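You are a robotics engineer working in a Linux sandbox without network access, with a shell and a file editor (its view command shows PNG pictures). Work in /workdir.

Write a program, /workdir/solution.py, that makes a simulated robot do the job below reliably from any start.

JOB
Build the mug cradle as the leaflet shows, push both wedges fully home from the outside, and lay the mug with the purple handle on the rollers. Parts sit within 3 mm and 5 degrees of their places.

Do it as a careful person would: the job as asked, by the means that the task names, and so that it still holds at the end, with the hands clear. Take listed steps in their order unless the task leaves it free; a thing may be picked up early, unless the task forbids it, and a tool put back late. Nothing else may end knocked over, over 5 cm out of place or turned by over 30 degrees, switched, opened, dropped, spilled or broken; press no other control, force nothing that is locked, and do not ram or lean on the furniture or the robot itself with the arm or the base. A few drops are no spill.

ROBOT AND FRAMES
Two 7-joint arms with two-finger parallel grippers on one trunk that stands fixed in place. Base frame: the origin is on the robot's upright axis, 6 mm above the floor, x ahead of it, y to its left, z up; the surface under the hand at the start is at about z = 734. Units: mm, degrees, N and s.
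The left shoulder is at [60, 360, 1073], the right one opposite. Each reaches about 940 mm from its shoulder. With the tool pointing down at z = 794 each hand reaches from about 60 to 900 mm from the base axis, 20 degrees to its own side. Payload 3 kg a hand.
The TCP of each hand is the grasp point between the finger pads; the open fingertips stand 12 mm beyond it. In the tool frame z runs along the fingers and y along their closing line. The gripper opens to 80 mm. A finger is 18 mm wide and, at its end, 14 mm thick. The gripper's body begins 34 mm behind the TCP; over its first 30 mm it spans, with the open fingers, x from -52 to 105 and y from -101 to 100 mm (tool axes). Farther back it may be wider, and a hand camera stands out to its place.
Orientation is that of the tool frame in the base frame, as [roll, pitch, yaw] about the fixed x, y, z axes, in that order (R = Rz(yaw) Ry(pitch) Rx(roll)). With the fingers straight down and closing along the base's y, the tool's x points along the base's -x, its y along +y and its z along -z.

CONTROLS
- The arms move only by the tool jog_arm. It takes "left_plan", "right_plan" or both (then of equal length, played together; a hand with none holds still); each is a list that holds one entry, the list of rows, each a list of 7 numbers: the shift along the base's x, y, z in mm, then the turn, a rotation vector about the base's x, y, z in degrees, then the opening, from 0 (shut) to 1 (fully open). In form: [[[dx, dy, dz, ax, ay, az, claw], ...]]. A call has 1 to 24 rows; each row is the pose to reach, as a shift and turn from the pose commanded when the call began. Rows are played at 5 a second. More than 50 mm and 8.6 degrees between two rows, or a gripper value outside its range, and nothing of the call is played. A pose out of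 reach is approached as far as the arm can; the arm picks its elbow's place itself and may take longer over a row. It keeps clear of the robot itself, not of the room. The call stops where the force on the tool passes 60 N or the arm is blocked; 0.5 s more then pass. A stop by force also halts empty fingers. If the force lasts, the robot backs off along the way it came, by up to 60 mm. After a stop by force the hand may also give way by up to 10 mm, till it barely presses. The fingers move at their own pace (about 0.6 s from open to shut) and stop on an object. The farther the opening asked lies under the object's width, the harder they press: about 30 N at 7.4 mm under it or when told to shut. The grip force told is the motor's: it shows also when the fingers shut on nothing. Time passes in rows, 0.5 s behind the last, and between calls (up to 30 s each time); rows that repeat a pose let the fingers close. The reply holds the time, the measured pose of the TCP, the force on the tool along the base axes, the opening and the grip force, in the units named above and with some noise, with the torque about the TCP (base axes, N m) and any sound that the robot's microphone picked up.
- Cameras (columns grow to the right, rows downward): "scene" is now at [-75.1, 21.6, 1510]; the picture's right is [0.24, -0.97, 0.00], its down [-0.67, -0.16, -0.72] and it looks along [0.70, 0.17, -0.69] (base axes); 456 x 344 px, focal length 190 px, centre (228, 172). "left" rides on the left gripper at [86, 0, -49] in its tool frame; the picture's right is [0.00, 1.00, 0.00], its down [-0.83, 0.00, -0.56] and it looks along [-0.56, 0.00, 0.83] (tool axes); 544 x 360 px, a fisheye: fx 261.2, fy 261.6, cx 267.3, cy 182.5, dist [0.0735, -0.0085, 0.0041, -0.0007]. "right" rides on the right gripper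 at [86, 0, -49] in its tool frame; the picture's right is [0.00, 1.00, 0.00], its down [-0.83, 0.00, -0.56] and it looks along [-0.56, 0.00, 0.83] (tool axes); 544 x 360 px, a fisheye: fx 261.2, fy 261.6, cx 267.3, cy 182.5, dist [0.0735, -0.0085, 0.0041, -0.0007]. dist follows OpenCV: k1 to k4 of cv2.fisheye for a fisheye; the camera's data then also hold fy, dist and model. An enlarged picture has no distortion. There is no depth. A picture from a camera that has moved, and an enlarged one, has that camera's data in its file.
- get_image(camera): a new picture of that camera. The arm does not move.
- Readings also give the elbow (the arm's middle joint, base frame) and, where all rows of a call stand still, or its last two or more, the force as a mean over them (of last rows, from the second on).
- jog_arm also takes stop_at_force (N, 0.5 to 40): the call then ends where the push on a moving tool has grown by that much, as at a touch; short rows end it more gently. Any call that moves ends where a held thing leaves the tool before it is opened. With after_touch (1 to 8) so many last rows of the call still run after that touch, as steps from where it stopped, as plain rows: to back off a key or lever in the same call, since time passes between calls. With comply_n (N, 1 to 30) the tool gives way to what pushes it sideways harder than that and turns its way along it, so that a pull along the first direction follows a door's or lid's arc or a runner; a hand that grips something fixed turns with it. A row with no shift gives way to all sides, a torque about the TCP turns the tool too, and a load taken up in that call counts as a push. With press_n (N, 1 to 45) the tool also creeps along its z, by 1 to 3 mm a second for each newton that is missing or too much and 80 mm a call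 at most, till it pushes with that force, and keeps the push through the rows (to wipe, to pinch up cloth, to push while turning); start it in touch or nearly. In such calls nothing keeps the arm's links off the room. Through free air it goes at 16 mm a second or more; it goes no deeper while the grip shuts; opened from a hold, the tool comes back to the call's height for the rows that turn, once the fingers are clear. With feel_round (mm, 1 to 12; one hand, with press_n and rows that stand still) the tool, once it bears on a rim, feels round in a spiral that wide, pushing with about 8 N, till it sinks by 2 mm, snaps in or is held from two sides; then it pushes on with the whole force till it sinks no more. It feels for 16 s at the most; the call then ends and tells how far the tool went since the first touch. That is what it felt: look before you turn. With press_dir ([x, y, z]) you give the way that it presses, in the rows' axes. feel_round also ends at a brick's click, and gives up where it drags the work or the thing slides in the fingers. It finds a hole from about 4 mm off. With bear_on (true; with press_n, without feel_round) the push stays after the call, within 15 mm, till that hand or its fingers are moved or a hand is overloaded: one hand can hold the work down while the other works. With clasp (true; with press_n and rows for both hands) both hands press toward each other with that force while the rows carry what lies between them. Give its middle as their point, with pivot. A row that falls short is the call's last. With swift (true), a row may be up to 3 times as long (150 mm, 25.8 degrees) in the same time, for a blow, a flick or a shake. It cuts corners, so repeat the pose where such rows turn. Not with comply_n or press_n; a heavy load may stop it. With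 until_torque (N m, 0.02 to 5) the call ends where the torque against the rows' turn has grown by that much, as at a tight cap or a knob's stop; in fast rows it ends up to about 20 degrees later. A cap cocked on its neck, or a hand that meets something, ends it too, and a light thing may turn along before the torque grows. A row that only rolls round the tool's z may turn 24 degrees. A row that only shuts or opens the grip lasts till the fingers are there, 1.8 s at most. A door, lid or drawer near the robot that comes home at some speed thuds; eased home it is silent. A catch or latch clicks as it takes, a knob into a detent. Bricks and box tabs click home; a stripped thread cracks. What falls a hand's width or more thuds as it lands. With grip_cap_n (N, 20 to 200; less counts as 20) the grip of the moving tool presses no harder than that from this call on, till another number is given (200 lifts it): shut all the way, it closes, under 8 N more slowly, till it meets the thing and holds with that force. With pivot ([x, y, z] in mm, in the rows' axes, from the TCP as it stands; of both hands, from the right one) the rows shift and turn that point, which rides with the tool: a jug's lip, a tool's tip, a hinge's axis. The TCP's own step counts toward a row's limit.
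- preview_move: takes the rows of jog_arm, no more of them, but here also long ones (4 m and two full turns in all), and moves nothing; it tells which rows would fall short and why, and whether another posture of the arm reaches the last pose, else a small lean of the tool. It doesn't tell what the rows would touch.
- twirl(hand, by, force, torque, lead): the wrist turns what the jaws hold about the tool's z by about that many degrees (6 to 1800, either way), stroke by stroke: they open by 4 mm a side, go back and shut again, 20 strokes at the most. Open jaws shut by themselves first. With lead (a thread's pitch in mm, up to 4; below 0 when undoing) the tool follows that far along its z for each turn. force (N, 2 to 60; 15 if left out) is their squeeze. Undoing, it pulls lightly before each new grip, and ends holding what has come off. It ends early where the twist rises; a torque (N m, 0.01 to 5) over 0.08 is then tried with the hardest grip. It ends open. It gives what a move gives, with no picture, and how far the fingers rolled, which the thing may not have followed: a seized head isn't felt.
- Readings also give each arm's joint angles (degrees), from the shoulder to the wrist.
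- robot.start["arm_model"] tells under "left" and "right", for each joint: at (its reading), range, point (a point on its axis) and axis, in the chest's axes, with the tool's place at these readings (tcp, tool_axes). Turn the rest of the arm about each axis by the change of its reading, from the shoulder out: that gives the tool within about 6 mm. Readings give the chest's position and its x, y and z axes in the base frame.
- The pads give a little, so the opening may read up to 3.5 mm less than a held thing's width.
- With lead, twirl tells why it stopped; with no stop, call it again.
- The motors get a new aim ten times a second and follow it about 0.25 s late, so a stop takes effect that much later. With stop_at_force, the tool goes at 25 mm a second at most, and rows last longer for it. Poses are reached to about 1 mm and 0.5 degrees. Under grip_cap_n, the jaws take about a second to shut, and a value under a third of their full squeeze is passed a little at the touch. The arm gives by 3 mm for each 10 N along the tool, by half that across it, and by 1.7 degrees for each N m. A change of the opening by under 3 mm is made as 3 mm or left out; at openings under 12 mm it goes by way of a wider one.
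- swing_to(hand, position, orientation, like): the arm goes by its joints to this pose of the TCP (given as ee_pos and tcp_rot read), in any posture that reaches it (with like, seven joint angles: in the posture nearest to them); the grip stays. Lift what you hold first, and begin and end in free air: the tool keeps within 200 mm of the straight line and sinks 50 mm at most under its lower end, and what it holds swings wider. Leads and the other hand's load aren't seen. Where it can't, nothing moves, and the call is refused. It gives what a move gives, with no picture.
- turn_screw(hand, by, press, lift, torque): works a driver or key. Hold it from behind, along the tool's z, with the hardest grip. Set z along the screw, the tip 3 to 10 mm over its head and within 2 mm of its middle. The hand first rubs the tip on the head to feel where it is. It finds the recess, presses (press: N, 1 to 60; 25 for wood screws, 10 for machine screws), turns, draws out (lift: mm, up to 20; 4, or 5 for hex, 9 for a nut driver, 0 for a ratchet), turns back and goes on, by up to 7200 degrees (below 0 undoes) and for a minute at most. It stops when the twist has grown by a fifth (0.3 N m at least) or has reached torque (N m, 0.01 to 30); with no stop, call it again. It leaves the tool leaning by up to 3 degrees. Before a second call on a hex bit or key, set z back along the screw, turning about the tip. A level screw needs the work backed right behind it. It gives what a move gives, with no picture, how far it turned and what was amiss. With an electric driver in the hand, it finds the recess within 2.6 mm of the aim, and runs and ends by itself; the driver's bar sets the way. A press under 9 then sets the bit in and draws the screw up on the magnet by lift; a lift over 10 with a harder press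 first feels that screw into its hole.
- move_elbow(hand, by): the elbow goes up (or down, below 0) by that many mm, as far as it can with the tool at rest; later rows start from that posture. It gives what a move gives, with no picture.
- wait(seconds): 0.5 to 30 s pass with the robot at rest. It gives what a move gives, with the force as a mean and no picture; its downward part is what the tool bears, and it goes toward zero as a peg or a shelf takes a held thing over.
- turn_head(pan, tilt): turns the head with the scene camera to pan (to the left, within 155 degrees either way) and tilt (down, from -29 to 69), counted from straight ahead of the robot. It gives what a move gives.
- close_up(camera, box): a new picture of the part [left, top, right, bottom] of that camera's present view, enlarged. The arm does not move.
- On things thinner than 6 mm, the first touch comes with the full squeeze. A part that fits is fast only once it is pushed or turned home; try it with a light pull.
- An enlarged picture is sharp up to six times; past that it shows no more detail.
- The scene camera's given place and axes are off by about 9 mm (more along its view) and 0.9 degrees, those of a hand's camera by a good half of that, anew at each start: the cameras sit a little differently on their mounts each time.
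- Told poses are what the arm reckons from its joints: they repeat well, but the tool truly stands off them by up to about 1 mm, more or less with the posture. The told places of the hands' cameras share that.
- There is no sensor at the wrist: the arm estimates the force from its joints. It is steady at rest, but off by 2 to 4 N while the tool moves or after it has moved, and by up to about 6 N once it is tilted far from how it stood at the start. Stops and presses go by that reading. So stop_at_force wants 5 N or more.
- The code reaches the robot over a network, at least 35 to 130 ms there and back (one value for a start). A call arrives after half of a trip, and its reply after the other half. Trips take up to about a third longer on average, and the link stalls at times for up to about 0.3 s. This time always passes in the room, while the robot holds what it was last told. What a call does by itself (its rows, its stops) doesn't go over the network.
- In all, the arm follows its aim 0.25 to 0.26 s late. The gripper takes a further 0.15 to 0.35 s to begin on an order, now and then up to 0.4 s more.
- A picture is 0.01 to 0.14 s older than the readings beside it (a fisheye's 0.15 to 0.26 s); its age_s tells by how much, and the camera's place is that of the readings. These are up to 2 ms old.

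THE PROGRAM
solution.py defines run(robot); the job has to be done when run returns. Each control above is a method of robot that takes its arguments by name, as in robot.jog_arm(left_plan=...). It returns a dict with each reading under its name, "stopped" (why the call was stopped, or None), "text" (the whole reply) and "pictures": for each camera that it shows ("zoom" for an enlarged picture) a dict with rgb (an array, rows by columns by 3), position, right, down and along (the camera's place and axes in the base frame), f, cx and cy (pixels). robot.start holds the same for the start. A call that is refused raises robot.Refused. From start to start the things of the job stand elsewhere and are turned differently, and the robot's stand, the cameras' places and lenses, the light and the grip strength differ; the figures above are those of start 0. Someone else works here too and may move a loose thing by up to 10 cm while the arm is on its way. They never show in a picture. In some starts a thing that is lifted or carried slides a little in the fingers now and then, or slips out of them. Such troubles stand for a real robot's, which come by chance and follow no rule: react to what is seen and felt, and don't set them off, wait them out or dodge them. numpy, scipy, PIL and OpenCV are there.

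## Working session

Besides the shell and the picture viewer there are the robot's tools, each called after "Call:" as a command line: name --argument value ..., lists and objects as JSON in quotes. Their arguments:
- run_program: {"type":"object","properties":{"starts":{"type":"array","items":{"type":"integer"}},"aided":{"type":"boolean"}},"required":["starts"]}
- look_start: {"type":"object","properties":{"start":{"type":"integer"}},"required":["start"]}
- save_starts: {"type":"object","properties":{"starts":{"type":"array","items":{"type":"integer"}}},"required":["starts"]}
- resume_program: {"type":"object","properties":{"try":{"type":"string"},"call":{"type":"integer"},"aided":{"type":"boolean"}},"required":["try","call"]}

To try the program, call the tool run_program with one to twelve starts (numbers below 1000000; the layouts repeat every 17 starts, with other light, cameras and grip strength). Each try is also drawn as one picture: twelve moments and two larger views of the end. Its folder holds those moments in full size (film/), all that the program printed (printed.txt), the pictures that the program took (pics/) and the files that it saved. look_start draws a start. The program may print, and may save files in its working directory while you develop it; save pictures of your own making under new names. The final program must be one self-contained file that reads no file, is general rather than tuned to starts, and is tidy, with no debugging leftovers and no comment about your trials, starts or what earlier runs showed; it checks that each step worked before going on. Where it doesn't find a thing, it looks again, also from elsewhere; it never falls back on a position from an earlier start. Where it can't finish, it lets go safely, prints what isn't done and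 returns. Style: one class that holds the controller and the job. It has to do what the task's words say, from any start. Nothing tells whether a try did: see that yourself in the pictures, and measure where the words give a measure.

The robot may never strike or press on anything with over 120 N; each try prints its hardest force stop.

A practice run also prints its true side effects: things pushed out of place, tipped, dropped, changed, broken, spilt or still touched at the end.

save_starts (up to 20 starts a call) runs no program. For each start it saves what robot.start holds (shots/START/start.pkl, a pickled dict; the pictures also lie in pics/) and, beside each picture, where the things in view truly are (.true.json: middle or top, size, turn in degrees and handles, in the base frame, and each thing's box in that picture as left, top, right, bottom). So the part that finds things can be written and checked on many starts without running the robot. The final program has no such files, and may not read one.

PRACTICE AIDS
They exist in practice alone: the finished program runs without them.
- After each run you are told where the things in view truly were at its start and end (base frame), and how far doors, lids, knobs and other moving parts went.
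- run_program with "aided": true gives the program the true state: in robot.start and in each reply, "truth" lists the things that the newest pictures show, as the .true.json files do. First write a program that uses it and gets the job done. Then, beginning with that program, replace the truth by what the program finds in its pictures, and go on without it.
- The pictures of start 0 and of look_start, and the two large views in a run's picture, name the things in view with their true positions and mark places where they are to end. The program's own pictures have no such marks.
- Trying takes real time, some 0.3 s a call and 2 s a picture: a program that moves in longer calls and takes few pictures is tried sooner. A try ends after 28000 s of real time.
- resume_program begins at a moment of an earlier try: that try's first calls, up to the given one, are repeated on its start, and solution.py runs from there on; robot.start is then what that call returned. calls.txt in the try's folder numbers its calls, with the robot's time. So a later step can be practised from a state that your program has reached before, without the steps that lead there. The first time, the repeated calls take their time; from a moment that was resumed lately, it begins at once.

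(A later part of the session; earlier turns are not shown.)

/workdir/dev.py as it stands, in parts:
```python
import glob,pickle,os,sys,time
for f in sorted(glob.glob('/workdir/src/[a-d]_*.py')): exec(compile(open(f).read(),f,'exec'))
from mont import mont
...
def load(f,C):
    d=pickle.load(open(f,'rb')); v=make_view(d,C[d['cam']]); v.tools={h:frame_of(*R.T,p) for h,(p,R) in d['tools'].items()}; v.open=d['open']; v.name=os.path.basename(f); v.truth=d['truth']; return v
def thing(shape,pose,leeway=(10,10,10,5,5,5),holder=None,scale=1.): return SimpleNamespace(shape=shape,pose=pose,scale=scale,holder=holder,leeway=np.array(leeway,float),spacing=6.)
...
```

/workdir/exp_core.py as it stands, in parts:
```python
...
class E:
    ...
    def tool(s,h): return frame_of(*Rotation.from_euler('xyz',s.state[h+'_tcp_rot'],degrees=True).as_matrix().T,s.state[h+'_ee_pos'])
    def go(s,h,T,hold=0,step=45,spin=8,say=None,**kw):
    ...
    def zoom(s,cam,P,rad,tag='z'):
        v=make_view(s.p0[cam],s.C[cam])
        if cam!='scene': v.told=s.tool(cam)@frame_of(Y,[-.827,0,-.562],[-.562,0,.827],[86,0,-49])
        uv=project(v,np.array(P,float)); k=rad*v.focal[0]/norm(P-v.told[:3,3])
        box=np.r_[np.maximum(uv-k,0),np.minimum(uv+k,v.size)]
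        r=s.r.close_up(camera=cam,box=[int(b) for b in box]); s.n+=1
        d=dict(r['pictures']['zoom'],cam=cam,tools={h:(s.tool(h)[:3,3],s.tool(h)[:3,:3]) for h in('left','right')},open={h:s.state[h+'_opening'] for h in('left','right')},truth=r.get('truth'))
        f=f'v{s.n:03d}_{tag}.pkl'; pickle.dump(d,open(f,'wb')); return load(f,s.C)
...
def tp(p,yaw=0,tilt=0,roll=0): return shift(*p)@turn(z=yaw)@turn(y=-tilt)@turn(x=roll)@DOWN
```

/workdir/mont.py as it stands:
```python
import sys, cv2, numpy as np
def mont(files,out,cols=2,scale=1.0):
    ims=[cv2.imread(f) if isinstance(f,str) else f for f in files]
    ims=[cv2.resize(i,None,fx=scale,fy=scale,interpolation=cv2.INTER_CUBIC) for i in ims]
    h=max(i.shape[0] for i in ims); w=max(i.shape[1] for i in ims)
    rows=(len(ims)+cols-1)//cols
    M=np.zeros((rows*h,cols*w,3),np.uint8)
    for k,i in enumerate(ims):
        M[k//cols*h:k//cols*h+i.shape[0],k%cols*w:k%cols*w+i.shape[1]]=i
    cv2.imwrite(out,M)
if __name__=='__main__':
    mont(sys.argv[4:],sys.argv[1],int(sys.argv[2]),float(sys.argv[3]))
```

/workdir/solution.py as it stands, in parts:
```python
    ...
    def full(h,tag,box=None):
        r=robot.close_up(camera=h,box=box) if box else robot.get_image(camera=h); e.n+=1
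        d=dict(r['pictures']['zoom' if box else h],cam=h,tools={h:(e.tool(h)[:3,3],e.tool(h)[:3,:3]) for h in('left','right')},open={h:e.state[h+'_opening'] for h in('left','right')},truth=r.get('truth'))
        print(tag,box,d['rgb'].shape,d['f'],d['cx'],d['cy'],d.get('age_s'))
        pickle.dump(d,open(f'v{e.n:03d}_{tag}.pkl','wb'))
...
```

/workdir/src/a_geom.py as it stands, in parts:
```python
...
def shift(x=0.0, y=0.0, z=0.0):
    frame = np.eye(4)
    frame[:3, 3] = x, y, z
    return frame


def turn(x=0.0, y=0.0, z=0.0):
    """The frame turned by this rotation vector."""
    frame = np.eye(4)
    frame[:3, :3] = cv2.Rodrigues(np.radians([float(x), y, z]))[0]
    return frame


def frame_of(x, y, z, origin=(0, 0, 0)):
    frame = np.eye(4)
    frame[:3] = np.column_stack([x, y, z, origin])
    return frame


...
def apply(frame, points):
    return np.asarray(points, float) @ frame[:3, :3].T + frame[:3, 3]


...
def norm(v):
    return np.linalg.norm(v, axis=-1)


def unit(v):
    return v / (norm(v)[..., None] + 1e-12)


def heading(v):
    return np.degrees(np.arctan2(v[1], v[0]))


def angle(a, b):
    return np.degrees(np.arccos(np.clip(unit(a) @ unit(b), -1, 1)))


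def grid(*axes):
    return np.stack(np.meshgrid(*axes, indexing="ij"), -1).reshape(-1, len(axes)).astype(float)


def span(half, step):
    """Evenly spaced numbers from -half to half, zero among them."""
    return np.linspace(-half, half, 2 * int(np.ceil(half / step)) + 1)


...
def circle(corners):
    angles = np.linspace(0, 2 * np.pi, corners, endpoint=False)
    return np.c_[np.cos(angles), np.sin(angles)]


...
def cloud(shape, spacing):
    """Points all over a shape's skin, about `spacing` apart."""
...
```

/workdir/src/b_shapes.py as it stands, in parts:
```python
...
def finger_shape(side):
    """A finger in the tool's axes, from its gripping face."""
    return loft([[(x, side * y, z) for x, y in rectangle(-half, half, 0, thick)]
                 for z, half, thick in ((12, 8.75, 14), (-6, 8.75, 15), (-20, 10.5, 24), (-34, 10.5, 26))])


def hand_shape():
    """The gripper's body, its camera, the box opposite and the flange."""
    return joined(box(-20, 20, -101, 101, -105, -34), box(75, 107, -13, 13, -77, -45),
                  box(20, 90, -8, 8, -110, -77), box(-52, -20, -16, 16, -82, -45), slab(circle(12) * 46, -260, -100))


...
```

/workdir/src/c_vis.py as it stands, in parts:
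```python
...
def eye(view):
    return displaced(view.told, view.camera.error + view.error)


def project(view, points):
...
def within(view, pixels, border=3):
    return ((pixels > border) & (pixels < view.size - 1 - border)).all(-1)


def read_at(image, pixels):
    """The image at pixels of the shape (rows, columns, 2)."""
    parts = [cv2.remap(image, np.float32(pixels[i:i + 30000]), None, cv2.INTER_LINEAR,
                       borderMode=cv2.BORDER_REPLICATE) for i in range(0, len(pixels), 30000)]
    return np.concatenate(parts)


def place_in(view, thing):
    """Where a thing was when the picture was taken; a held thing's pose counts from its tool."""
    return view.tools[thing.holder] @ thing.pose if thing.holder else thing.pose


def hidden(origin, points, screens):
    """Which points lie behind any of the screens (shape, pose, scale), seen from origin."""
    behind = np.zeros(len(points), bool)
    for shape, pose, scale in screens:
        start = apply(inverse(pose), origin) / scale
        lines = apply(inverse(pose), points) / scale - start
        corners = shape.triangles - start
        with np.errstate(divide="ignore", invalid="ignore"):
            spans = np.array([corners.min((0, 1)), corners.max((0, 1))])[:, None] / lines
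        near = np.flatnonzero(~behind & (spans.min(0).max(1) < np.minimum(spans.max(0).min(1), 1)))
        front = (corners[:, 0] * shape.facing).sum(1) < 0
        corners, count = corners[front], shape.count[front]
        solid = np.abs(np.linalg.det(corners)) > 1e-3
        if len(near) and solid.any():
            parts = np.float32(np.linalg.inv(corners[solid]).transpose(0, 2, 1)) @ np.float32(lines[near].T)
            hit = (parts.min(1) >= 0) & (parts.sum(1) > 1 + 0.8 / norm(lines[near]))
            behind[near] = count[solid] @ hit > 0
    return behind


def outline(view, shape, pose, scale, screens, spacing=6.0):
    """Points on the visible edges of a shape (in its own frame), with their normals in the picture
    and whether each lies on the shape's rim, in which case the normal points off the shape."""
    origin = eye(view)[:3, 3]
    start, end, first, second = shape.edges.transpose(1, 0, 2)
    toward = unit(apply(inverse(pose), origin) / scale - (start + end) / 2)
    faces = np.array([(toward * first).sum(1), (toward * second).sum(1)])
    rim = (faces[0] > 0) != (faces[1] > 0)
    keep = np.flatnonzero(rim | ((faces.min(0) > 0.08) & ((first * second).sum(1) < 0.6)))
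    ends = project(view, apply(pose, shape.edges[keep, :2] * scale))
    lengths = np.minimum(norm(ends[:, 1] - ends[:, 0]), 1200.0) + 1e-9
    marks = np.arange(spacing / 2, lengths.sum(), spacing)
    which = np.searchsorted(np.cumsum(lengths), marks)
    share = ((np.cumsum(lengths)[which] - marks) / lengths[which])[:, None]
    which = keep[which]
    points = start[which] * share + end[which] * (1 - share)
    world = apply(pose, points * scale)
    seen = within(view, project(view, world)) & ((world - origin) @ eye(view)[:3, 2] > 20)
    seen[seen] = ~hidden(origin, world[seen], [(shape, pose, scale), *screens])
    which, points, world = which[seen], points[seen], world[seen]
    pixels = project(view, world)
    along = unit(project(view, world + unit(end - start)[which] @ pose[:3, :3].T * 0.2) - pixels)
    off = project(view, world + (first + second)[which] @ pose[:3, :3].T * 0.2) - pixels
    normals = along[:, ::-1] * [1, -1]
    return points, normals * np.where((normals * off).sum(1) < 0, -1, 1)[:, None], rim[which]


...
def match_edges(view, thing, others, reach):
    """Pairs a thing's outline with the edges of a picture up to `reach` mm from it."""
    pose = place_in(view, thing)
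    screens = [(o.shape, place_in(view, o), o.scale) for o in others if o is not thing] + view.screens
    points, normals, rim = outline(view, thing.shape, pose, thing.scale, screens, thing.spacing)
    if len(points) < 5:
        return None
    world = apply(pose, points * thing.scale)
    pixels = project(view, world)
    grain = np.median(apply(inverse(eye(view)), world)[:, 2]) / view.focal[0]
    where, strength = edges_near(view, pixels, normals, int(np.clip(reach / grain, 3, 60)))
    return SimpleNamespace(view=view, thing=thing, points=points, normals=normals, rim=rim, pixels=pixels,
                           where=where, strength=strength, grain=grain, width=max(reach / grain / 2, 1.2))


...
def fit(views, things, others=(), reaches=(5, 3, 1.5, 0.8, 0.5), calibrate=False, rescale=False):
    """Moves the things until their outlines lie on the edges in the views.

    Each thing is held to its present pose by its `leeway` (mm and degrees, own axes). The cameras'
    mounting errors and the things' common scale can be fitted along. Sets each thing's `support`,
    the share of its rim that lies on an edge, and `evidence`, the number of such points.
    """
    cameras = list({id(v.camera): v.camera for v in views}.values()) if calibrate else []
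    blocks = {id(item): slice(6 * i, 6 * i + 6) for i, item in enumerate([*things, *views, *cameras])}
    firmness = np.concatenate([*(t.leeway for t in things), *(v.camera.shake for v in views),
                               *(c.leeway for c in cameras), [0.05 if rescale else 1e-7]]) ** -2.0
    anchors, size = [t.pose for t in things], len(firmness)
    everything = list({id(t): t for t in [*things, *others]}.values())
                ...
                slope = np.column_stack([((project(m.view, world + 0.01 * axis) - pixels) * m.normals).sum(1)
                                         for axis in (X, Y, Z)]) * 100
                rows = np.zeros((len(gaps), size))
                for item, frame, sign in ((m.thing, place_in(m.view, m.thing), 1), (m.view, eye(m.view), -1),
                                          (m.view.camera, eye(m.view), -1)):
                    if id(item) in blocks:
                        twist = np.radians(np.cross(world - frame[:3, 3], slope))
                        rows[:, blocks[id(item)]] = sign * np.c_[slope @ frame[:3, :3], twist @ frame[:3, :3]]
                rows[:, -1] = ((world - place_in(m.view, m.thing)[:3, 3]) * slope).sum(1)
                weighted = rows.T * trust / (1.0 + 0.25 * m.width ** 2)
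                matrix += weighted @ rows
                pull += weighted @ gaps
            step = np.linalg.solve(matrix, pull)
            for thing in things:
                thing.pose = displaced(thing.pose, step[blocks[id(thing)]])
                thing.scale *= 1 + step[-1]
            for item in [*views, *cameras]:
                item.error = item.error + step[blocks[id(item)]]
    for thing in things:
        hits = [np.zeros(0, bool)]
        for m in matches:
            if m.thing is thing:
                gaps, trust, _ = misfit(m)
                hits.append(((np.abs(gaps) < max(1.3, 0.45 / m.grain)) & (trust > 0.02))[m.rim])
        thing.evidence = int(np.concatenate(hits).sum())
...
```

```bash
cd /workdir && cat > src/d_arm.py <<'EOF'
# ---------------------------------------------------------------- the arms

SIDE = {"left": 1, "right": -1}
OTHER = {"left": "right", "right": "left"}
DOWN = frame_of(-X, Y, -Z)
HAND, FINGERS = hand_shape(), {side: finger_shape(side) for side in (1, -1)}
HAND_CLOUD, FINGER_CLOUD = cloud(HAND, 14), cloud(FINGERS[1], 5)
WRIST_CLOUD = np.concatenate([np.c_[circle(24) * np.sin(a), np.full(24, -np.cos(a))] * 85 for a in (0.2, 0.6, 1, 1.4)])


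def tool_pose(point, yaw=0.0, tilt=0.0, roll=0.0):
    """The tool pointing down, its camera toward -x; `tilt` swings the fingertips toward x."""
    return shift(*point) @ turn(z=yaw) @ turn(y=-tilt) @ turn(x=roll) @ DOWN


def shoulder(hand):
    return np.array([60.0, 360.0 * SIDE[hand], 1073.0])


def wrapped(hand, twist):
    """A twist against the line from the shoulder, counted the way round that the last joint can turn."""
    return SIDE[hand] * ((SIDE[hand] * twist + 225) % 360 - 225)


def wrist(hand, poses):
    """For tool poses: where the wrist is when it trails toward the shoulder, and the last joint's twist."""
    flange = poses[..., :3, 3] - 207 * poses[..., :3, 2]
    aside = unit(np.einsum("...ij,...i->...j", poses[..., :3, :2], shoulder(hand) - flange))
    twist = wrapped(hand, np.degrees(np.arctan2(aside[..., 1], aside[..., 0])))
    return flange + 88 * np.einsum("...ij,...j->...i", poses[..., :3, :2], aside), twist
EOF
cat > /tmp/a.py <<'EOF'
import sys; sys.path.insert(0,'/workdir')
from dev import *
import re
print(len(HAND_CLOUD),len(FINGER_CLOUD))
O=pickle.load(open('runs/013_start0/prev.pkl','rb')); ok=[]
for h,T,yaw,t,txt in O:
    w,tw=wrist(h,T); d=w-shoulder(h); st=norm(d); gam=np.degrees(np.arccos(np.clip((392.8**2+st**2-326.6**2)/(2*392.8*st),-1,1)))+12.1
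    side=unit(np.cross(Z,d)); lat=np.degrees(np.arcsin(T[:3,2]@side))*SIDE[h]
    row=[st,tw*SIDE[h],angle(d,T[:3,2])-gam,t,lat]
    bad=re.search(r'row 12: ([^;]*; [^;)]*)',txt)
    if 'every row' in txt: ok.append(row)
    elif st<722: print(h[0],np.int32(row),txt[30:200].replace('\n',' '))
ok=np.array(ok); print(len(ok),ok.min(0),ok.max(0))
print(np.int32(ok[(ok[:,1]>95)|(ok[:,1]<-185)|(ok[:,0]>710)|(ok[:,2]<5)]).tolist())
EOF
python3 /tmp/a.py
```

```text
688 181
l [ 690 -209   57    0    0] w 12 (row 12: joint 7 at its end (1 is at the shoulder); short by 1.0 mm and 9.0 degrees; another posture of the arm reaches the last pose)
l [ 718 -162   13   60   22] w 12 (row 12: the arm is stretched; short by 31.0 mm and 298.0 degrees; another posture of the arm reaches the last pose)
l [ 652 -194   22   45   28] w 11, 12 (row 11: joint 7 at its end (1 is at the shoulder); short by 2.0 mm and 17.0 degrees; another posture of the arm reaches the last pose)
r [ 702 -191   65   45   44] ow 12 (row 12: the arm is stretched; short by 22.0 mm and 304.0 degrees; another posture of the arm reaches the last pose)
r [647 134  30  60 -55] ow 12 (row 12: the arm is stretched; short by 14.0 mm and 143.0 degrees; another posture of the arm reaches the last pose)
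r [ 619 -203   53    0    0] ow 12 (row 12: joint 7 at its end (1 is at the shoulder); short by 0.0 mm and 5.0 degrees; another posture of the arm reaches the last pose)
r [ 710 -202   56   15  -13] ow 12 (row 12: the arm is stretched; short by 17.0 mm and 185.0 degrees; another posture of the arm reaches the last pose)
r [ 494 -216  -48   60    1] ow 12 (row 12: joint 2, 7 at its end (1 is at the shoulder); short by 5.0 mm and 71.0 degrees; no clear posture reaches the last pose from here; it does with the tool tur
239 [ 293.74 -221.97  -41.65    0.    -59.29] [721.01 134.95 122.17  60.    59.99]
[[497, -8, -33, 45, -5], [434, -12, -2, 60, -44], [669, 103, 95, 60, -36], [710, -104, 87, 45, -39], [632, 99, 51, 30, -29], [522, -178, -31, 60, -1], [716, 78, 79, 0, 0], [553, -149, -38, 60, 7], [669, 114, 99, 45, -23], [717, -175, 95, 60, -44], [510, 129, 0, 30, 16], [560, 114, -30, 60, 5], [404, -56, -13, 60, -36], [638, 103, 6, 45, -16], [538, -174, -10, 45, -22], [475, 97, -16, 30, 2], [412, -23, -41, 45, 10], [533, -146, -7, 60, 37], [478, -18, 0, 60, 44], [715, 26, 67, 0, 0], [420, -86, -10, 45, -25], [505, -191, -38, 60, -1], [715, -90, 102, 45, -33], [354, -31, -19, 45, -31], [481, 119, 42, 15, 7], [573, 110, 6, 45, 23], [478, -213, 45, 0, 0], [714, -179, 28, 45, -27], [587, -182, 0, 45, -25], [512, -205, -7, 45, -27], [441, -10, -23, 45, 4], [437, -113, -14, 45, -20], [523, -33, -21, 45, -16], [462, -35, 1, 60, 47], [530, -210, 28, 0, 0], [445, -118, -17, 45, 26], [654, 0, -3, 45, 8], [684, -186, 68, 0, 0], [617, -31, -15, 60, 14], [293, -3, -25, 45, -11], [397, 102, -20, 30, 5], [489, 73, -10, 30, -1], [546, 109, 49, 30, -25], [455, -151, -1, 30, 2], [477, 17, -1, 30, -21], [463, -22, 2, 15, -2], [613, -208, 85, 60, -40], [720, -126, 36, 45, 28], [568, -28, 2, 45, 23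], [347, -138, -35, 45, -19], [633, -69, -13, 45, -4], [640, -204, 47, 15, 9], [473, -115, -28, 60, -15], [642, -77, -26, 60, 4], [359, -114, -35, 60, -19], [408, -46, 1, 45, 32], [680, 112, 67, 0, 0], [671, -132, -14, 60, 13], [443, -150, -27, 60, -27], [354, -188, 0, 45, -34], [517, -88, 0, 45, -33], [471, -90, 0, 30, 4], [430, -6, 2, 60, -48], [497, -10, -2, 45, -33], [576, -212, -19, 45, 0], [595, -97, -22, 60, 0], [438, 58, -37, 60, -13], [675, -196, 78, 15, -1], [699, 109, 87, 30, -21], [460, -92, -3, 45, 35], [688, 100, 84, 15, 5], [398, 45, -31, 45, -17], [495, -210, 46, 15, 13], [599, -202, 14, 30, 0], [640, 119, 61, 15, -14], [405, 79, -38, 45, -9], [596, -67, -26, 60, 2], [402, -186, -11, 45, -26], [647, -199, 38, 45, -43], [699, -196, 103, 30, 4], [721, -27, 84, 0, 0], [430, -197, 35, 0, 0], [628, 106, 24, 30, 16], [630, -195, -7, 60, -26], [344, -125, -8, 45, -32], [646, 99, 43, 15, -9], [487, -56, -19, 45, 0], [713, 72, 92, 30, 15], [655, -221, -13, 60, 17], [412, 103, 32, 15, -14], [511, -120, 4, 30, 2], [535, 134, 13, 45, -35]]
```

```bash
cd /workdir && python3 - <<'EOF'
c=open('src/c_vis.py').read()
c=c.replace('''    """Points on the visible edges of a shape (in its own frame), with their normals in the picture
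    and whether each lies on the shape's rim, in which case the normal points off the shape."""''','''    """Points on the visible edges of a shape (in its own frame), with their normals in the picture,
    whether each lies on the shape's rim (its normal then points off the shape) and its colour."""''')
c=c.replace('''    return points, normals * np.where((normals * off).sum(1) < 0, -1, 1)[:, None], rim[which]
''','''    normals *= np.where((normals * off).sum(1) < 0, -1, 1)[:, None]
    return points, normals, rim[which], shape.colours[which]
''')
c=c.replace('''    screens = [(o.shape, place_in(view, o), o.scale) for o in others if o is not thing] + view.screens
    points, normals, rim = outline(view, thing.shape, pose, thing.scale, screens, thing.spacing)''','''    points, normals, rim, _ = outline(view, thing.shape, pose, thing.scale, screens_for(view, thing, others))''')
c=c.replace('''def hidden(origin''','''def screens_for(view, thing, others):
    return [(o.shape, place_in(view, o), o.scale) for o in others if o is not thing] + view.screens


def hidden(origin''')
c=c.replace('''                rows[:, -1] = ((world - place_in(m.view, m.thing)[:3, 3]) * slope).sum(1)
''','''                if not m.thing.holder:
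                    rows[:, -1] = ((world - m.thing.pose[:3, 3]) * slope).sum(1)
''')
c=c.replace('''                thing.scale *= 1 + step[-1]
''','''                thing.scale *= 1 if thing.holder else 1 + step[-1]
''')
c=c.replace("mounting errors and the things' common scale can be fitted along.","mounting errors and the lying things' scale can be fitted along.")
c+='''def ramp(values, zero, one):
    return np.clip((values - zero) / (one - zero), 0, 1)


def likeness(rgb):
    """How much each pixel looks like WOOD, RED, GREEN, PURPLE, BLACK and WHITE."""
    red, blue = (np.log((rgb[..., channel] + 4) / (rgb[..., 1] + 4)) for channel in (0, 2))
    light = rgb.max(-1) / np.float32(np.percentile(rgb[::3, ::3].max(-1), 85) + 1)
    grey = ramp(np.hypot(red, blue), 0.55, 0.35)
    is_red = ramp(red - 0.7 * np.abs(blue), 0.25, 0.42)
    return [ramp(0.6 * red - blue, 0.1, 0.3) * ramp(red, -0.2, -0.08) * (1 - is_red), is_red,
            ramp(red + blue, -0.3, -0.45) * ramp(red, -0.1, -0.2), ramp(blue, 0.25, 0.5) * ramp(red, -0.05, 0.12),
            ramp(light, 0.7, 0.45) * grey, ramp(light, 0.35, 0.55) * grey]


def rim_charts(view, shrink, colours):
    """By colour and by direction of the normal: how much each pixel looks like the rim of a thing."""
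    rgb, contrast = (cv2.resize(image, None, fx=shrink, fy=shrink, interpolation=cv2.INTER_AREA)
                     for image in (view.rgb, view.contrast))
    looks = likeness(rgb)
    across, down = (cv2.Sobel(contrast, -1, dx, 1 - dx, scale=1 / 8) for dx in (1, 0))
    pixels = np.indices(rgb.shape[1::-1]).T
    charts = np.full((len(looks), 16, rgb.shape[0] + 2, rgb.shape[1] + 2), 0.25, np.float32)
    for k, (x, y) in enumerate(np.float32(circle(16))):
        slope = norm(across * x + down * y)
        edge = cv2.GaussianBlur(np.maximum(slope - norm(down * x - across * y), 0) / (slope + 3), (3, 3), 0)
        for colour in colours:
            inner, outer = (read_at(looks[colour], pixels + [step * x, step * y]) for step in (-1.3, 1.3))
            charts[colour, k, 1:-1, 1:-1] = inner * (0.1 + 0.55 * edge + 0.35 * (1 - outer))
    return charts


def agreement(view, thing, poses, shifts, grain, screens=()):
    """How well (0 to 1) the picture, seen at `grain` mm, shows the thing in each pose after each shift."""
    centre = apply(poses[0], thing.middle * thing.scale)
    pixel = norm(centre - eye(view)[:3, 3]) / view.focal[0]
    shrink = min(1.0, pixel / grain)
    charts = rim_charts(view, shrink, set(thing.shape.colours))
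    probes = np.array([0 * X, X, Y, Z]) * 20
    blend = np.float32(np.c_[1 - shifts.sum(1) / 20, shifts / 20])
    places = np.float32((project(view, centre + shifts)[:, None] + 0.5) * shrink + 1)
    scores = np.full((len(poses), len(shifts)), 0.25, np.float32)
    for score, pose in zip(scores, poses):
        points, normals, rim, colours = outline(view, thing.shape, pose, thing.scale, screens, thing.radius / 8 / pixel)
        if rim.sum() >= 8:
            world = apply(pose, points[rim] * thing.scale)
            around = (project(view, world + probes[:, None]) - project(view, centre + probes)[:, None]) * shrink
            column, row = np.int32(places + np.tensordot(blend, np.float32(around), 1)).transpose(2, 0, 1)
            direction = np.round(heading(normals[rim].T) / 22.5).astype(int) % 16
            index = np.ravel_multi_index((colours[rim], direction, row, column), charts.shape, mode="clip")
            score[:] = charts.take(index).mean(1)
    return scores


def patches(views, thing, level, count):
    """Places on the table where the views show a patch of the thing's colour and about its size."""
    xs, ys = (np.arange(*limits, 3.0) for limits in WORK_AREA)
    points = grid(xs, ys, [level + thing.colour_height]).reshape(len(xs), len(ys), 3)
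    pixels = [project(view, points) for view in views]
    amount = sum(read_at(likeness(v.rgb)[thing.colour], p) * within(v, p) for v, p in zip(views, pixels))
    near, far = (cv2.GaussianBlur(amount, (0, 0), thing.radius * share / 3) for share in (0.3, 0.8))
    amount, found = near - 0.7 * far, []
    least = max(0.15 * amount.max(), 0.01)
    while len(found) < count and amount.max() > least:
        found.append(points.reshape(-1, 3)[amount.argmax()])
        amount[norm(points - found[-1]) < 1.2 * thing.spread] = 0
    return found


def guesses(views, thing, spot, level, count):
    """Copies of the thing, fitted from its likeliest poses round a spot on a level, each with a `score`."""
    reach = span(thing.spread, thing.grain)
    shifts = grid(reach, reach, thing.levels)
    poses = [shift(*spot[:2], level) @ turn(z=yaw) @ resting(thing, stance)
             for stance in thing.stances for yaw in thing.yaws]
    scores = np.mean([agreement(view, thing, poses, shifts, thing.grain) for view in views], 0)
    return [SimpleNamespace(**{**vars(thing), "pose": shift(*shifts[scores[i].argmax()]) @ poses[i],
                               "score": scores[i].max()}) for i in np.argsort(-scores.max(1))[:count]]


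def judge(views, thing, others):
    """Sets the thing's `score`: how well its edges and its colour bear out its pose."""
    looks = [agreement(view, thing, [place_in(view, thing)], np.zeros((1, 3)), thing.grain / 2,
                       screens_for(view, thing, others)).item() for view in views]
    thing.score = (thing.support + np.mean(looks)) / 2


'''
open('src/c_vis.py','w').write(c)
EOF
cat >> src/b_shapes.py <<'EOF'
def make_thing(name, shape, scale=1.0, **traits):
    """A thing with what it takes to search for it; its pose is None as long as it is not found."""
    corners = shape.edges[:, 0]
    middle = (corners.min(0) + corners.max(0)) / 2
    return SimpleNamespace(**{**dict(
        name=name, shape=shape, solid=shape, scale=scale, middle=middle, radius=norm(corners - middle).max(),
        pose=None, holder=None, leeway=np.array([10, 10, 10, 10, 10, 10.0]), stances=[turn()], levels=[0],
        yaws=np.arange(0, 360, 6), colour=WOOD, colour_height=15, spread=45, grain=3.0), **traits})


def resting(thing, stance):
    """The pose in which the thing, turned into a stance, rests with its middle over the origin."""
    x, y, _ = apply(stance, thing.middle * thing.scale)
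    return shift(-x, -y, -apply(stance, thing.solid.edges[:, 0] * thing.scale)[:, 2].min()) @ stance


EOF
cat > solution.py <<'EOF'
import sys; sys.path.insert(0,'/workdir')
from exp_core import *
def run(robot):
    e=E(robot); L,R='left','right'
    for k in e.C: e.C[k].error=np.zeros(6)
    def full(h,tag,box=None):
        r=robot.close_up(camera=h,box=box) if box else robot.get_image(camera=h); e.n+=1
        d=dict(r['pictures']['zoom' if box else h],cam=h,tools={h:(e.tool(h)[:3,3],e.tool(h)[:3,:3]) for h in('left','right')},open={h:e.state[h+'_opening'] for h in('left','right')},truth=r.get('truth'))
        pickle.dump(d,open(f'v{e.n:03d}_{tag}.pkl','wb')); return r['truth']
    order=[L,R] if e.cmd[L][1,3]<230 else [R,L]
    for h in order: e.go(h,tp([610,230*SIDE[h],1070],0,-4))
    T={}
    for h in(L,R):
        for t in full(h,'over'): T[t['name'],tuple(t['centre'])]=t
        full(h,'pad',[70,240,190,360]); full(h,'pad',[345,240,465,360])
    b=np.array([t for t in T.values() if t['name']=='cradle base'][0]['centre'])+[0,0,10]
    def look(h,c,az,el,d,rad,tag):
        yaw=-SIDE[h]*az; P=tp([0,0,0],yaw,np.clip(54-el,-15,40)); cam=c+d*apply(turn(z=yaw)@turn(y=el),-X)
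        P[:3,3]=cam-apply(P,[86,0,-49]); P[2,3]=max(P[2,3],b[2]+150); e.go(h,P); e.zoom(h,c,rad,tag)
    for h in(L,R):
        e.go(OTHER[h],tp([400,-SIDE[h]*480,1060],0,0))
        for az,el,d in((-10,65,380),(75,50,300),(20,38,330)): look(h,b,az,el,d,140,'cal')
        for t in T.values():
            c=np.array(t['centre'])
            if (c[1]>0)==(h==L):
                for n,rad in(('wedge',50),('purple',110),('block',110),('roller rest',120)):
                    if n in t['name']:
                        for az in(-20,55): look(h,c+[0,0,35*(n=='block')],az,52,260,rad,n[:4])
EOF
```

```text
(no output)
```

Call:
run_program --starts '[1,2,3,4,10,11,12,13,14,16,24,26]' --aided true

```text
start 1: the program ran to its end; ended at 54 s after 42 calls; force stops 0; side effects: none; picture: runs/014_start1/film.png
truly, at the start (base frame, mm): cradle cheek middle [774.0, 284.0, 810.0], turned -88.0 degrees; rubber roller middle [792.0, -83.0, 761.0], turned 2.0 degrees; locking wedge middle [617.0, 295.0, 756.0], turned 179.0 degrees; cradle cheek middle [776.0, 225.0, 810.0], turned -88.0 degrees; rubber roller middle [807.0, -143.0, 761.0], turned -177.0 degrees; locking wedge middle [562.0, -24.0, 752.0], turned -157.0 degrees; hand rest middle [630.0, 61.0, 753.0], turned -86.0 degrees; blank mug with a purple handle middle [699.0, 390.0, 793.0], turned -115.0 degrees; slotted block middle [790.0, 255.0, 753.0], turned -88.0 degrees; roller rest middle [793.0, -113.0, 749.0], turned -88.0 degrees; cradle parts board middle [730.0, 64.0, 739.0], turned -88.0 degrees; cradle base middle [765.0, 65.0, 755.0], turned -88.0 degrees
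truly, at the end (base frame, mm): cradle cheek middle [774.0, 284.0, 810.0], turned -88.0 degrees; rubber roller middle [792.0, -83.0, 761.0], turned 2.0 degrees; locking wedge middle [617.0, 295.0, 756.0], turned 179.0 degrees; cradle cheek middle [776.0, 225.0, 810.0], turned -88.0 degrees; rubber roller middle [807.0, -143.0, 761.0], turned -177.0 degrees; locking wedge middle [562.0, -24.0, 752.0], turned -157.0 degrees; hand rest middle [630.0, 61.0, 753.0], turned -86.0 degrees; blank mug with a purple handle middle [699.0, 390.0, 793.0], turned -115.0 degrees; roller rest middle [793.0, -113.0, 749.0], turned -88.0 degrees; cradle base middle [765.0, 65.0, 755.0], turned -88.0 degrees; cradle parts board middle [730.0, 64.0, 739.0], turned -88.0 degrees; mug cradle leaflet middle [1034.0, 35.0, 866.0], turned -90.0 degrees
   ! {'right hand out of reach, approached as far as the arm can': 'row 14 (row 14: the arm is stretched; short by 9.0 mm and 0.0 degrees)'}

start 2: the program ran to its end; ended at 50 s after 42 calls; force stops 0; side effects: none; picture: runs/014_start2/film.png
truly, at the start (base frame, mm): cradle cheek middle [802.0, 158.0, 820.0], turned -92.0 degrees; rubber roller middle [796.0, -210.0, 771.0], turned -2.0 degrees; locking wedge middle [565.0, -85.0, 747.0], turned 74.0 degrees; cradle cheek middle [800.0, 98.0, 820.0], turned -92.0 degrees; rubber roller middle [794.0, -263.0, 771.0], turned -2.0 degrees; locking wedge middle [816.0, -330.0, 765.0], turned -105.0 degrees; hand rest middle [644.0, -54.0, 762.0], turned -90.0 degrees; blank mug with a purple handle middle [710.0, 300.0, 803.0], turned -114.0 degrees; slotted block middle [816.0, 127.0, 763.0], turned -92.0 degrees; roller rest middle [795.0, -236.0,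 758.0], turned -92.0 degrees; cradle parts board middle [744.0, -57.0, 749.0], turned -92.0 degrees; cradle base middle [779.0, -58.0, 765.0], turned -92.0 degrees
truly, at the end (base frame, mm): cradle cheek middle [802.0, 158.0, 820.0], turned -92.0 degrees; rubber roller middle [796.0, -210.0, 771.0], turned -2.0 degrees; locking wedge middle [565.0, -85.0, 747.0], turned 74.0 degrees; cradle cheek middle [800.0, 98.0, 820.0], turned -92.0 degrees; rubber roller middle [794.0, -263.0, 771.0], turned -2.0 degrees; locking wedge middle [816.0, -330.0, 765.0], turned -105.0 degrees; hand rest middle [644.0, -54.0, 762.0], turned -90.0 degrees; blank mug with a purple handle middle [710.0, 300.0, 803.0], turned -114.0 degrees; roller rest middle [795.0, -236.0, 758.0], turned -92.0 degrees; cradle base middle [779.0, -58.0, 765.0], turned -92.0 degrees; cradle parts board middle [744.0, -57.0, 749.0], turned -92.0 degrees; mug cradle leaflet middle [1037.0, -159.0, 875.0], turned -92.0 degrees
   ! {'left hand out of reach, approached as far as the arm can': 'row 7 (row 7: the arm is stretched; short by 23.0 mm and 1.0 degrees)'}

start 3: the program ran to its end; ended at 48 s after 42 calls; force stops 0; side effects: none; picture: runs/014_start3/film.png
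truly, at the start (base frame, mm): cradle cheek middle [794.0, 219.0, 821.0], turned -93.0 degrees; rubber roller middle [781.0, -144.0, 775.0], turned -3.0 degrees; locking wedge middle [571.0, 185.0, 769.0], turned -131.0 degrees; cradle cheek middle [792.0, 163.0, 821.0], turned -93.0 degrees; rubber roller middle [838.0, -240.0, 771.0], turned -7.0 degrees; locking wedge middle [551.0, -152.0, 769.0], turned -41.0 degrees; hand rest middle [624.0, 13.0, 767.0], turned -91.0 degrees; blank mug with a purple handle middle [750.0, 431.0, 794.0], turned -100.0 degrees; roller rest middle [780.0, -172.0, 763.0], turned -93.0 degrees; cradle parts board middle [729.0, 8.0, 754.0], turned -93.0 degrees; cradle base middle [766.0, 6.0, 769.0], turned -93.0 degrees
truly, at the end (base frame, mm): cradle cheek middle [794.0, 219.0, 821.0], turned -93.0 degrees; rubber roller middle [781.0, -144.0, 775.0], turned -3.0 degrees; locking wedge middle [571.0, 185.0, 769.0], turned -131.0 degrees; cradle cheek middle [792.0, 163.0, 821.0], turned -93.0 degrees; rubber roller middle [838.0, -240.0, 771.0], turned -7.0 degrees; locking wedge middle [551.0, -152.0, 769.0], turned -41.0 degrees; hand rest middle [624.0, 13.0, 767.0], turned -91.0 degrees; blank mug with a purple handle middle [750.0, 431.0, 794.0], turned -100.0 degrees; roller rest middle [780.0, -172.0, 763.0], turned -93.0 degrees; cradle base middle [766.0, 6.0, 769.0], turned -93.0 degrees; cradle parts board middle [729.0, 8.0, 754.0], turned -93.0 degrees; mug cradle leaflet middle [1043.0, 64.0, 880.0], turned -95.0 degrees

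start 4: the program ran to its end; ended at 49 s after 42 calls; force stops 0; side effects: none; picture: runs/014_start4/film.png
truly, at the start (base frame, mm): cradle cheek middle [765.0, 345.0, 813.0], turned -83.0 degrees; rubber roller middle [814.0, -32.0, 763.0], turned 7.0 degrees; locking wedge middle [689.0, 375.0, 757.0], turned 67.0 degrees; cradle cheek middle [772.0, 286.0, 813.0], turned -83.0 degrees; rubber roller middle [820.0, -84.0, 763.0], turned 7.0 degrees; locking wedge middle [579.0, -75.0, 739.0], turned 121.0 degrees; hand rest middle [640.0, 106.0, 754.0], turned -81.0 degrees; blank mug with a purple handle middle [848.0, 489.0, 795.0], turned 127.0 degrees; cradle parts board middle [739.0, 118.0, 741.0], turned -83.0 degrees; roller rest middle [817.0, -58.0, 750.0], turned -83.0 degrees
truly, at the end (base frame, mm): cradle cheek middle [765.0, 345.0, 813.0], turned -83.0 degrees; rubber roller middle [814.0, -32.0, 763.0], turned 7.0 degrees; locking wedge middle [689.0, 375.0, 757.0], turned 67.0 degrees; cradle cheek middle [772.0, 286.0, 813.0], turned -83.0 degrees; rubber roller middle [820.0, -84.0, 763.0], turned 7.0 degrees; locking wedge middle [579.0, -75.0, 739.0], turned 121.0 degrees; hand rest middle [640.0, 106.0, 754.0], turned -81.0 degrees; blank mug with a purple handle middle [848.0, 489.0, 795.0], turned 127.0 degrees; roller rest middle [817.0, -58.0, 750.0], turned -83.0 degrees; cradle base middle [775.0, 122.0, 757.0], turned -83.0 degrees; cradle parts board middle [739.0, 118.0, 741.0], turned -83.0 degrees; mug cradle leaflet middle [1048.0, 39.0, 867.0], turned -80.0 degrees
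   ! {'right hand out of reach, approached as far as the arm can': 'row 15 (row 15: the arm is stretched; short by 11.0 mm and 0.0 degrees)'}

start 10: the program ran to its end; ended at 51 s after 42 calls; force stops 0; side effects: none; picture: runs/014_start10/film.png
truly, at the start (base frame, mm): cradle cheek middle [830.0, 249.0, 824.0], turned -89.0 degrees; rubber roller middle [878.0, -128.0, 775.0], turned -172.0 degrees; locking wedge middle [601.0, 221.0, 763.0], turned -37.0 degrees; cradle cheek middle [831.0, 190.0, 824.0], turned -89.0 degrees; rubber roller middle [840.0, -182.0, 774.0], turned 1.0 degrees; locking wedge middle [597.0, 88.0, 757.0], turned -99.0 degrees; hand rest middle [680.0, 26.0, 766.0], turned -87.0 degrees; blank mug with a purple handle middle [846.0, 378.0, 806.0], turned 68.0 degrees; slotted block middle [845.0, 219.0, 766.0], turned -89.0 degrees; roller rest middle [840.0, -155.0, 762.0], turned -89.0 degrees; cradle parts board middle [780.0, 27.0, 753.0], turned -89.0 degrees; cradle base middle [816.0, 27.0, 768.0], turned -89.0 degrees
truly, at the end (base frame, mm): cradle cheek middle [830.0, 249.0, 824.0], turned -89.0 degrees; rubber roller middle [878.0, -128.0, 775.0], turned -172.0 degrees; locking wedge middle [601.0, 221.0, 763.0], turned -37.0 degrees; cradle cheek middle [831.0, 190.0, 824.0], turned -89.0 degrees; rubber roller middle [840.0, -182.0, 774.0], turned 1.0 degrees; locking wedge middle [597.0, 88.0, 757.0], turned -99.0 degrees; hand rest middle [680.0, 26.0, 766.0], turned -87.0 degrees; blank mug with a purple handle middle [846.0, 378.0, 806.0], turned 68.0 degrees; roller rest middle [840.0, -155.0, 762.0], turned -89.0 degrees; cradle base middle [816.0, 27.0, 768.0], turned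 -89.0 degrees; cradle parts board middle [780.0, 27.0, 753.0], turned -89.0 degrees; mug cradle leaflet middle [1096.0, 32.0, 880.0], turned -95.0 degrees
   ! {'left hand out of reach, approached as far as the arm can': 'row 6 (row 6: the arm is stretched; short by 12.0 mm and 1.0 degrees)'}
   ! {'right hand out of reach, approached as far as the arm can': 'row 14 (row 14: the arm is stretched; short by 38.0 mm and 1.0 degrees)'}

start 11: the program ran to its end; ended at 51 s after 42 calls; force stops 0; side effects: none; picture: runs/014_start11/film.png
truly, at the start (base frame, mm): cradle cheek middle [779.0, 273.0, 820.0], turned -86.0 degrees; rubber roller middle [807.0, -112.0, 774.0], turned 4.0 degrees; locking wedge middle [587.0, -10.0, 769.0], turned 161.0 degrees; cradle cheek middle [782.0, 218.0, 820.0], turned -86.0 degrees; rubber roller middle [810.0, -165.0, 774.0], turned 4.0 degrees; locking wedge middle [564.0, -68.0, 752.0], turned -114.0 degrees; hand rest middle [641.0, 39.0, 766.0], turned -84.0 degrees; blank mug with a purple handle middle [798.0, 395.0, 804.0], turned 24.0 degrees; slotted block middle [794.0, 246.0, 767.0], turned -86.0 degrees; cradle parts board middle [740.0, 45.0, 753.0], turned -86.0 degrees; cradle base middle [776.0, 47.0, 768.0], turned -86.0 degrees; roller rest middle [809.0, -139.0, 763.0], turned -86.0 degrees
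truly, at the end (base frame, mm): cradle cheek middle [779.0, 273.0, 820.0], turned -86.0 degrees; rubber roller middle [807.0, -112.0, 774.0], turned 4.0 degrees; locking wedge middle [587.0, -10.0, 769.0], turned 161.0 degrees; cradle cheek middle [782.0, 218.0, 820.0], turned -86.0 degrees; rubber roller middle [810.0, -165.0, 774.0], turned 4.0 degrees; locking wedge middle [564.0, -68.0, 752.0], turned -114.0 degrees; hand rest middle [641.0, 39.0, 766.0], turned -84.0 degrees; blank mug with a purple handle middle [798.0, 395.0, 804.0], turned 24.0 degrees; roller rest middle [809.0, -139.0, 763.0], turned -86.0 degrees; cradle base middle [776.0, 47.0, 768.0], turned -86.0 degrees; cradle parts board middle [740.0, 45.0, 753.0], turned -86.0 degrees; mug cradle leaflet middle [1052.0, 43.0, 880.0], turned -94.0 degrees
   ! {'right hand out of reach, approached as far as the arm can': 'row 14 (row 14: the arm is stretched; short by 12.0 mm and 0.0 degrees)'}

start 12: the program ran to its end; ended at 52 s after 42 calls; force stops 0; side effects: none; picture: runs/014_start12/film.png
truly, at the start (base frame, mm): cradle cheek middle [786.0, 311.0, 821.0], turned -83.0 degrees; rubber roller middle [917.0, -147.0, 770.0], turned -171.0 degrees; locking wedge middle [613.0, 294.0, 769.0], turned 76.0 degrees; cradle cheek middle [793.0, 255.0, 821.0], turned -83.0 degrees; rubber roller middle [841.0, -110.0, 774.0], turned 7.0 degrees; locking wedge middle [638.0, -135.0, 769.0], turned 99.0 degrees; hand rest middle [660.0, 78.0, 766.0], turned -81.0 degrees; blank mug with a purple handle middle [690.0, 419.0, 804.0], turned 176.0 degrees; roller rest middle [838.0, -80.0, 762.0], turned -83.0 degrees; slotted block middle [803.0, 285.0, 767.0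], turned -83.0 degrees; cradle parts board middle [759.0, 91.0, 753.0], turned -83.0 degrees; cradle base middle [795.0, 95.0, 768.0], turned -83.0 degrees
truly, at the end (base frame, mm): cradle cheek middle [786.0, 311.0, 821.0], turned -83.0 degrees; rubber roller middle [917.0, -147.0, 770.0], turned -171.0 degrees; locking wedge middle [613.0, 294.0, 769.0], turned 76.0 degrees; cradle cheek middle [793.0, 255.0, 821.0], turned -83.0 degrees; rubber roller middle [841.0, -110.0, 774.0], turned 7.0 degrees; locking wedge middle [638.0, -135.0, 769.0], turned 99.0 degrees; hand rest middle [660.0, 78.0, 766.0], turned -81.0 degrees; blank mug with a purple handle middle [690.0, 419.0, 804.0], turned 176.0 degrees; roller rest middle [838.0, -80.0, 762.0], turned -83.0 degrees; cradle base middle [795.0, 95.0, 768.0], turned -83.0 degrees; cradle parts board middle [759.0, 91.0, 753.0], turned -83.0 degrees; mug cradle leaflet middle [1068.0, 184.0, 880.0], turned -75.0 degrees
   ! {'right hand out of reach, approached as far as the arm can': 'row 14 (row 14: the arm is stretched; short by 12.0 mm and 0.0 degrees)'}

start 13: the program ran to its end; ended at 54 s after 42 calls; force stops 0; side effects: none; picture: runs/014_start13/film.png
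truly, at the start (base frame, mm): cradle cheek middle [824.0, 359.0, 819.0], turned -85.0 degrees; rubber roller middle [866.0, -21.0, 769.0], turned 5.0 degrees; locking wedge middle [617.0, 182.0, 758.0], turned 50.0 degrees; cradle cheek middle [830.0, 300.0, 819.0], turned -85.0 degrees; rubber roller middle [872.0, -79.0, 769.0], turned 5.0 degrees; locking wedge middle [664.0, -38.0, 764.0], turned -171.0 degrees; hand rest middle [698.0, 121.0, 761.0], turned -83.0 degrees; blank mug with a purple handle middle [782.0, 505.0, 801.0], turned -133.0 degrees; slotted block middle [842.0, 331.0, 761.0], turned -85.0 degrees; cradle parts board middle [796.0, 131.0, 748.0], turned -85.0 degrees; cradle base middle [830.0, 134.0, 763.0], turned -85.0 degrees; roller rest middle [869.0, -49.0, 756.0], turned -85.0 degrees
truly, at the end (base frame, mm): cradle cheek middle [824.0, 359.0, 819.0], turned -85.0 degrees; rubber roller middle [866.0, -21.0, 769.0], turned 5.0 degrees; locking wedge middle [617.0, 182.0, 758.0], turned 50.0 degrees; cradle cheek middle [830.0, 300.0, 819.0], turned -85.0 degrees; rubber roller middle [872.0, -79.0, 769.0], turned 5.0 degrees; locking wedge middle [664.0, -38.0, 764.0], turned -171.0 degrees; hand rest middle [698.0, 121.0, 761.0], turned -83.0 degrees; blank mug with a purple handle middle [782.0, 505.0, 801.0], turned -133.0 degrees; roller rest middle [869.0, -49.0, 756.0], turned -85.0 degrees; cradle base middle [830.0, 134.0, 763.0], turned -85.0 degrees; cradle parts board middle [796.0, 131.0, 748.0], turned -85.0 degrees; mug cradle leaflet middle [1095.0, 56.0, 874.0], turned -86.0 degrees
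   ! {'right hand out of reach, approached as far as the arm can': 'row 14 (row 14: the arm is stretched; short by 23.0 mm and 0.0 degrees)'}
   ! {'right hand out of reach, approached as far as the arm can': 'row 1 (row 1: the arm is stretched; short by 6.0 mm and 3.0 degrees)'}

start 14: the program ran to its end; ended at 52 s after 42 calls; force stops 0; side effects: none; picture: runs/014_start14/film.png
truly, at the start (base frame, mm): cradle cheek middle [763.0, 258.0, 811.0], turned -90.0 degrees; rubber roller middle [769.0, -134.0, 762.0], turned 0.0 degrees; locking wedge middle [737.0, 156.0, 757.0], turned 170.0 degrees; cradle cheek middle [763.0, 200.0, 811.0], turned -90.0 degrees; rubber roller middle [769.0, -186.0, 762.0], turned 0.0 degrees; locking wedge middle [675.0, -250.0, 757.0], turned -119.0 degrees; hand rest middle [611.0, 30.0, 754.0], turned -88.0 degrees; blank mug with a purple handle middle [754.0, 408.0, 793.0], turned 99.0 degrees; roller rest middle [769.0, -160.0, 750.0], turned -90.0 degrees; slotted block middle [778.0, 229.0, 754.0], turned -90.0 degrees; cradle base middle [747.0, 30.0, 756.0], turned -90.0 degrees; cradle parts board middle [711.0, 30.0, 741.0], turned -90.0 degrees
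truly, at the end (base frame, mm): cradle cheek middle [763.0, 258.0, 811.0], turned -90.0 degrees; rubber roller middle [769.0, -134.0, 762.0], turned 0.0 degrees; locking wedge middle [737.0, 156.0, 757.0], turned 170.0 degrees; cradle cheek middle [763.0, 200.0, 811.0], turned -90.0 degrees; rubber roller middle [769.0, -186.0, 762.0], turned 0.0 degrees; locking wedge middle [675.0, -250.0, 757.0], turned -119.0 degrees; hand rest middle [611.0, 30.0, 754.0], turned -88.0 degrees; blank mug with a purple handle middle [754.0, 408.0, 793.0], turned 99.0 degrees; roller rest middle [769.0, -160.0, 750.0], turned -90.0 degrees; cradle base middle [747.0, 30.0, 756.0], turned -90.0 degrees; cradle parts board middle [711.0, 30.0, 741.0], turned -90.0 degrees; mug cradle leaflet middle [1024.0, -100.0, 867.0], turned -85.0 degrees

start 16: the program ran to its end; ended at 49 s after 42 calls; force stops 0; side effects: none; picture: runs/014_start16/film.png
truly, at the start (base frame, mm): cradle cheek middle [846.0, 231.0, 819.0], turned -91.0 degrees; rubber roller middle [842.0, -158.0, 771.0], turned -1.0 degrees; locking wedge middle [729.0, 158.0, 766.0], turned 97.0 degrees; cradle cheek middle [844.0, 174.0, 819.0], turned -91.0 degrees; rubber roller middle [841.0, -218.0, 771.0], turned -1.0 degrees; locking wedge middle [814.0, -257.0, 766.0], turned -36.0 degrees; hand rest middle [685.0, 6.0, 763.0], turned -89.0 degrees; blank mug with a purple handle middle [706.0, 318.0, 801.0], turned -103.0 degrees; slotted block middle [859.0, 202.0, 763.0], turned -91.0 degrees; roller rest middle [842.0, -188.0, 759.0], turned -91.0 degrees; cradle parts board middle [787.0, 4.0, 750.0], turned -91.0 degrees; cradle base middle [824.0, 3.0, 765.0], turned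 -91.0 degrees
truly, at the end (base frame, mm): cradle cheek middle [846.0, 231.0, 819.0], turned -91.0 degrees; rubber roller middle [842.0, -158.0, 771.0], turned -1.0 degrees; locking wedge middle [729.0, 158.0, 766.0], turned 97.0 degrees; cradle cheek middle [844.0, 174.0, 819.0], turned -91.0 degrees; rubber roller middle [841.0, -218.0, 771.0], turned -1.0 degrees; locking wedge middle [814.0, -257.0, 766.0], turned -36.0 degrees; hand rest middle [685.0, 6.0, 763.0], turned -89.0 degrees; blank mug with a purple handle middle [706.0, 318.0, 801.0], turned -103.0 degrees; roller rest middle [842.0, -188.0, 759.0], turned -91.0 degrees; cradle base middle [824.0, 3.0, 765.0], turned -91.0 degrees; cradle parts board middle [787.0, 4.0, 750.0], turned -91.0 degrees; mug cradle leaflet middle [1079.0, -73.0, 876.0], turned -94.0 degrees
   ! {'left hand out of reach, approached as far as the arm can': 'row 7 (row 7: the arm is stretched; short by 31.0 mm and 1.0 degrees)'}
   ! {'right hand out of reach, approached as far as the arm can': 'row 14 (row 14: the arm is stretched; short by 33.0 mm and 1.0 degrees)'}

start 24: the program ran to its end; ended at 53 s after 42 calls; force stops 0; side effects: none; picture: runs/014_start24/film.png
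truly, at the start (base frame, mm): cradle cheek middle [849.0, 218.0, 805.0], turned -96.0 degrees; rubber roller middle [812.0, -167.0, 757.0], turned -6.0 degrees; locking wedge middle [723.0, 235.0, 752.0], turned -67.0 degrees; cradle cheek middle [843.0, 161.0, 805.0], turned -96.0 degrees; rubber roller middle [806.0, -227.0, 757.0], turned -6.0 degrees; locking wedge middle [682.0, -278.0, 752.0], turned -76.0 degrees; hand rest middle [669.0, -51.0, 749.0], turned -94.0 degrees; blank mug with a purple handle middle [792.0, 341.0, 788.0], turned 169.0 degrees
truly, at the end (base frame, mm): cradle cheek middle [849.0, 218.0, 805.0], turned -96.0 degrees; rubber roller middle [812.0, -167.0, 757.0], turned -6.0 degrees; locking wedge middle [723.0, 235.0, 752.0], turned -67.0 degrees; cradle cheek middle [843.0, 161.0, 805.0], turned -96.0 degrees; rubber roller middle [806.0, -227.0, 757.0], turned -6.0 degrees; locking wedge middle [682.0, -278.0, 752.0], turned -76.0 degrees; hand rest middle [669.0, -51.0, 749.0], turned -94.0 degrees; blank mug with a purple handle middle [792.0, 341.0, 788.0], turned 169.0 degrees; roller rest middle [809.0, -196.0, 745.0], turned -96.0 degrees; cradle base middle [808.0, -6.0, 752.0], turned -96.0 degrees; cradle parts board middle [772.0, -2.0, 736.0], turned -96.0 degrees; mug cradle leaflet middle [1087.0, -22.0, 863.0], turned -92.0 degrees
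   ! {'left hand out of reach, approached as far as the arm can': 'row 7 (row 7: the arm is stretched; short by 16.0 mm and 1.0 degrees)'}
   ! {'right hand out of reach, approached as far as the arm can': 'row 14 (row 14: the arm is stretched; short by 9.0 mm and 0.0 degrees)'}

start 26: the program ran to its end; ended at 52 s after 42 calls; force stops 0; side effects: none; picture: runs/014_start26/film.png
truly, at the start (base frame, mm): cradle cheek middle [782.0, 299.0, 811.0], turned -86.0 degrees; rubber roller middle [812.0, -62.0, 763.0], turned 4.0 degrees; locking wedge middle [757.0, 353.0, 758.0], turned 17.0 degrees; cradle cheek middle [786.0, 242.0, 811.0], turned -86.0 degrees; rubber roller middle [816.0, -116.0, 763.0], turned 4.0 degrees; locking wedge middle [591.0, -103.0, 758.0], turned -9.0 degrees; hand rest middle [638.0, 75.0, 755.0], turned -84.0 degrees; blank mug with a purple handle middle [637.0, 371.0, 794.0], turned -15.0 degrees; slotted block middle [798.0, 271.0, 755.0], turned -86.0 degrees; roller rest middle [814.0, -89.0, 751.0], turned -86.0 degrees
truly, at the end (base frame, mm): cradle cheek middle [782.0, 299.0, 811.0], turned -86.0 degrees; rubber roller middle [812.0, -62.0, 763.0], turned 4.0 degrees; locking wedge middle [757.0, 353.0, 758.0], turned 17.0 degrees; cradle cheek middle [786.0, 242.0, 811.0], turned -86.0 degrees; rubber roller middle [816.0, -116.0, 763.0], turned 4.0 degrees; locking wedge middle [591.0, -103.0, 758.0], turned -9.0 degrees; hand rest middle [638.0, 75.0, 755.0], turned -84.0 degrees; blank mug with a purple handle middle [637.0, 371.0, 794.0], turned -15.0 degrees; roller rest middle [814.0, -89.0, 751.0], turned -86.0 degrees; cradle base middle [779.0, 85.0, 757.0], turned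 -86.0 degrees; cradle parts board middle [742.0, 82.0, 742.0], turned -86.0 degrees; mug cradle leaflet middle [1037.0, 178.0, 869.0], turned -84.0 degrees
   ! {'right hand out of reach, approached as far as the arm can': 'row 15 (row 15: the arm is stretched; short by 34.0 mm and 1.0 degrees)'}
```

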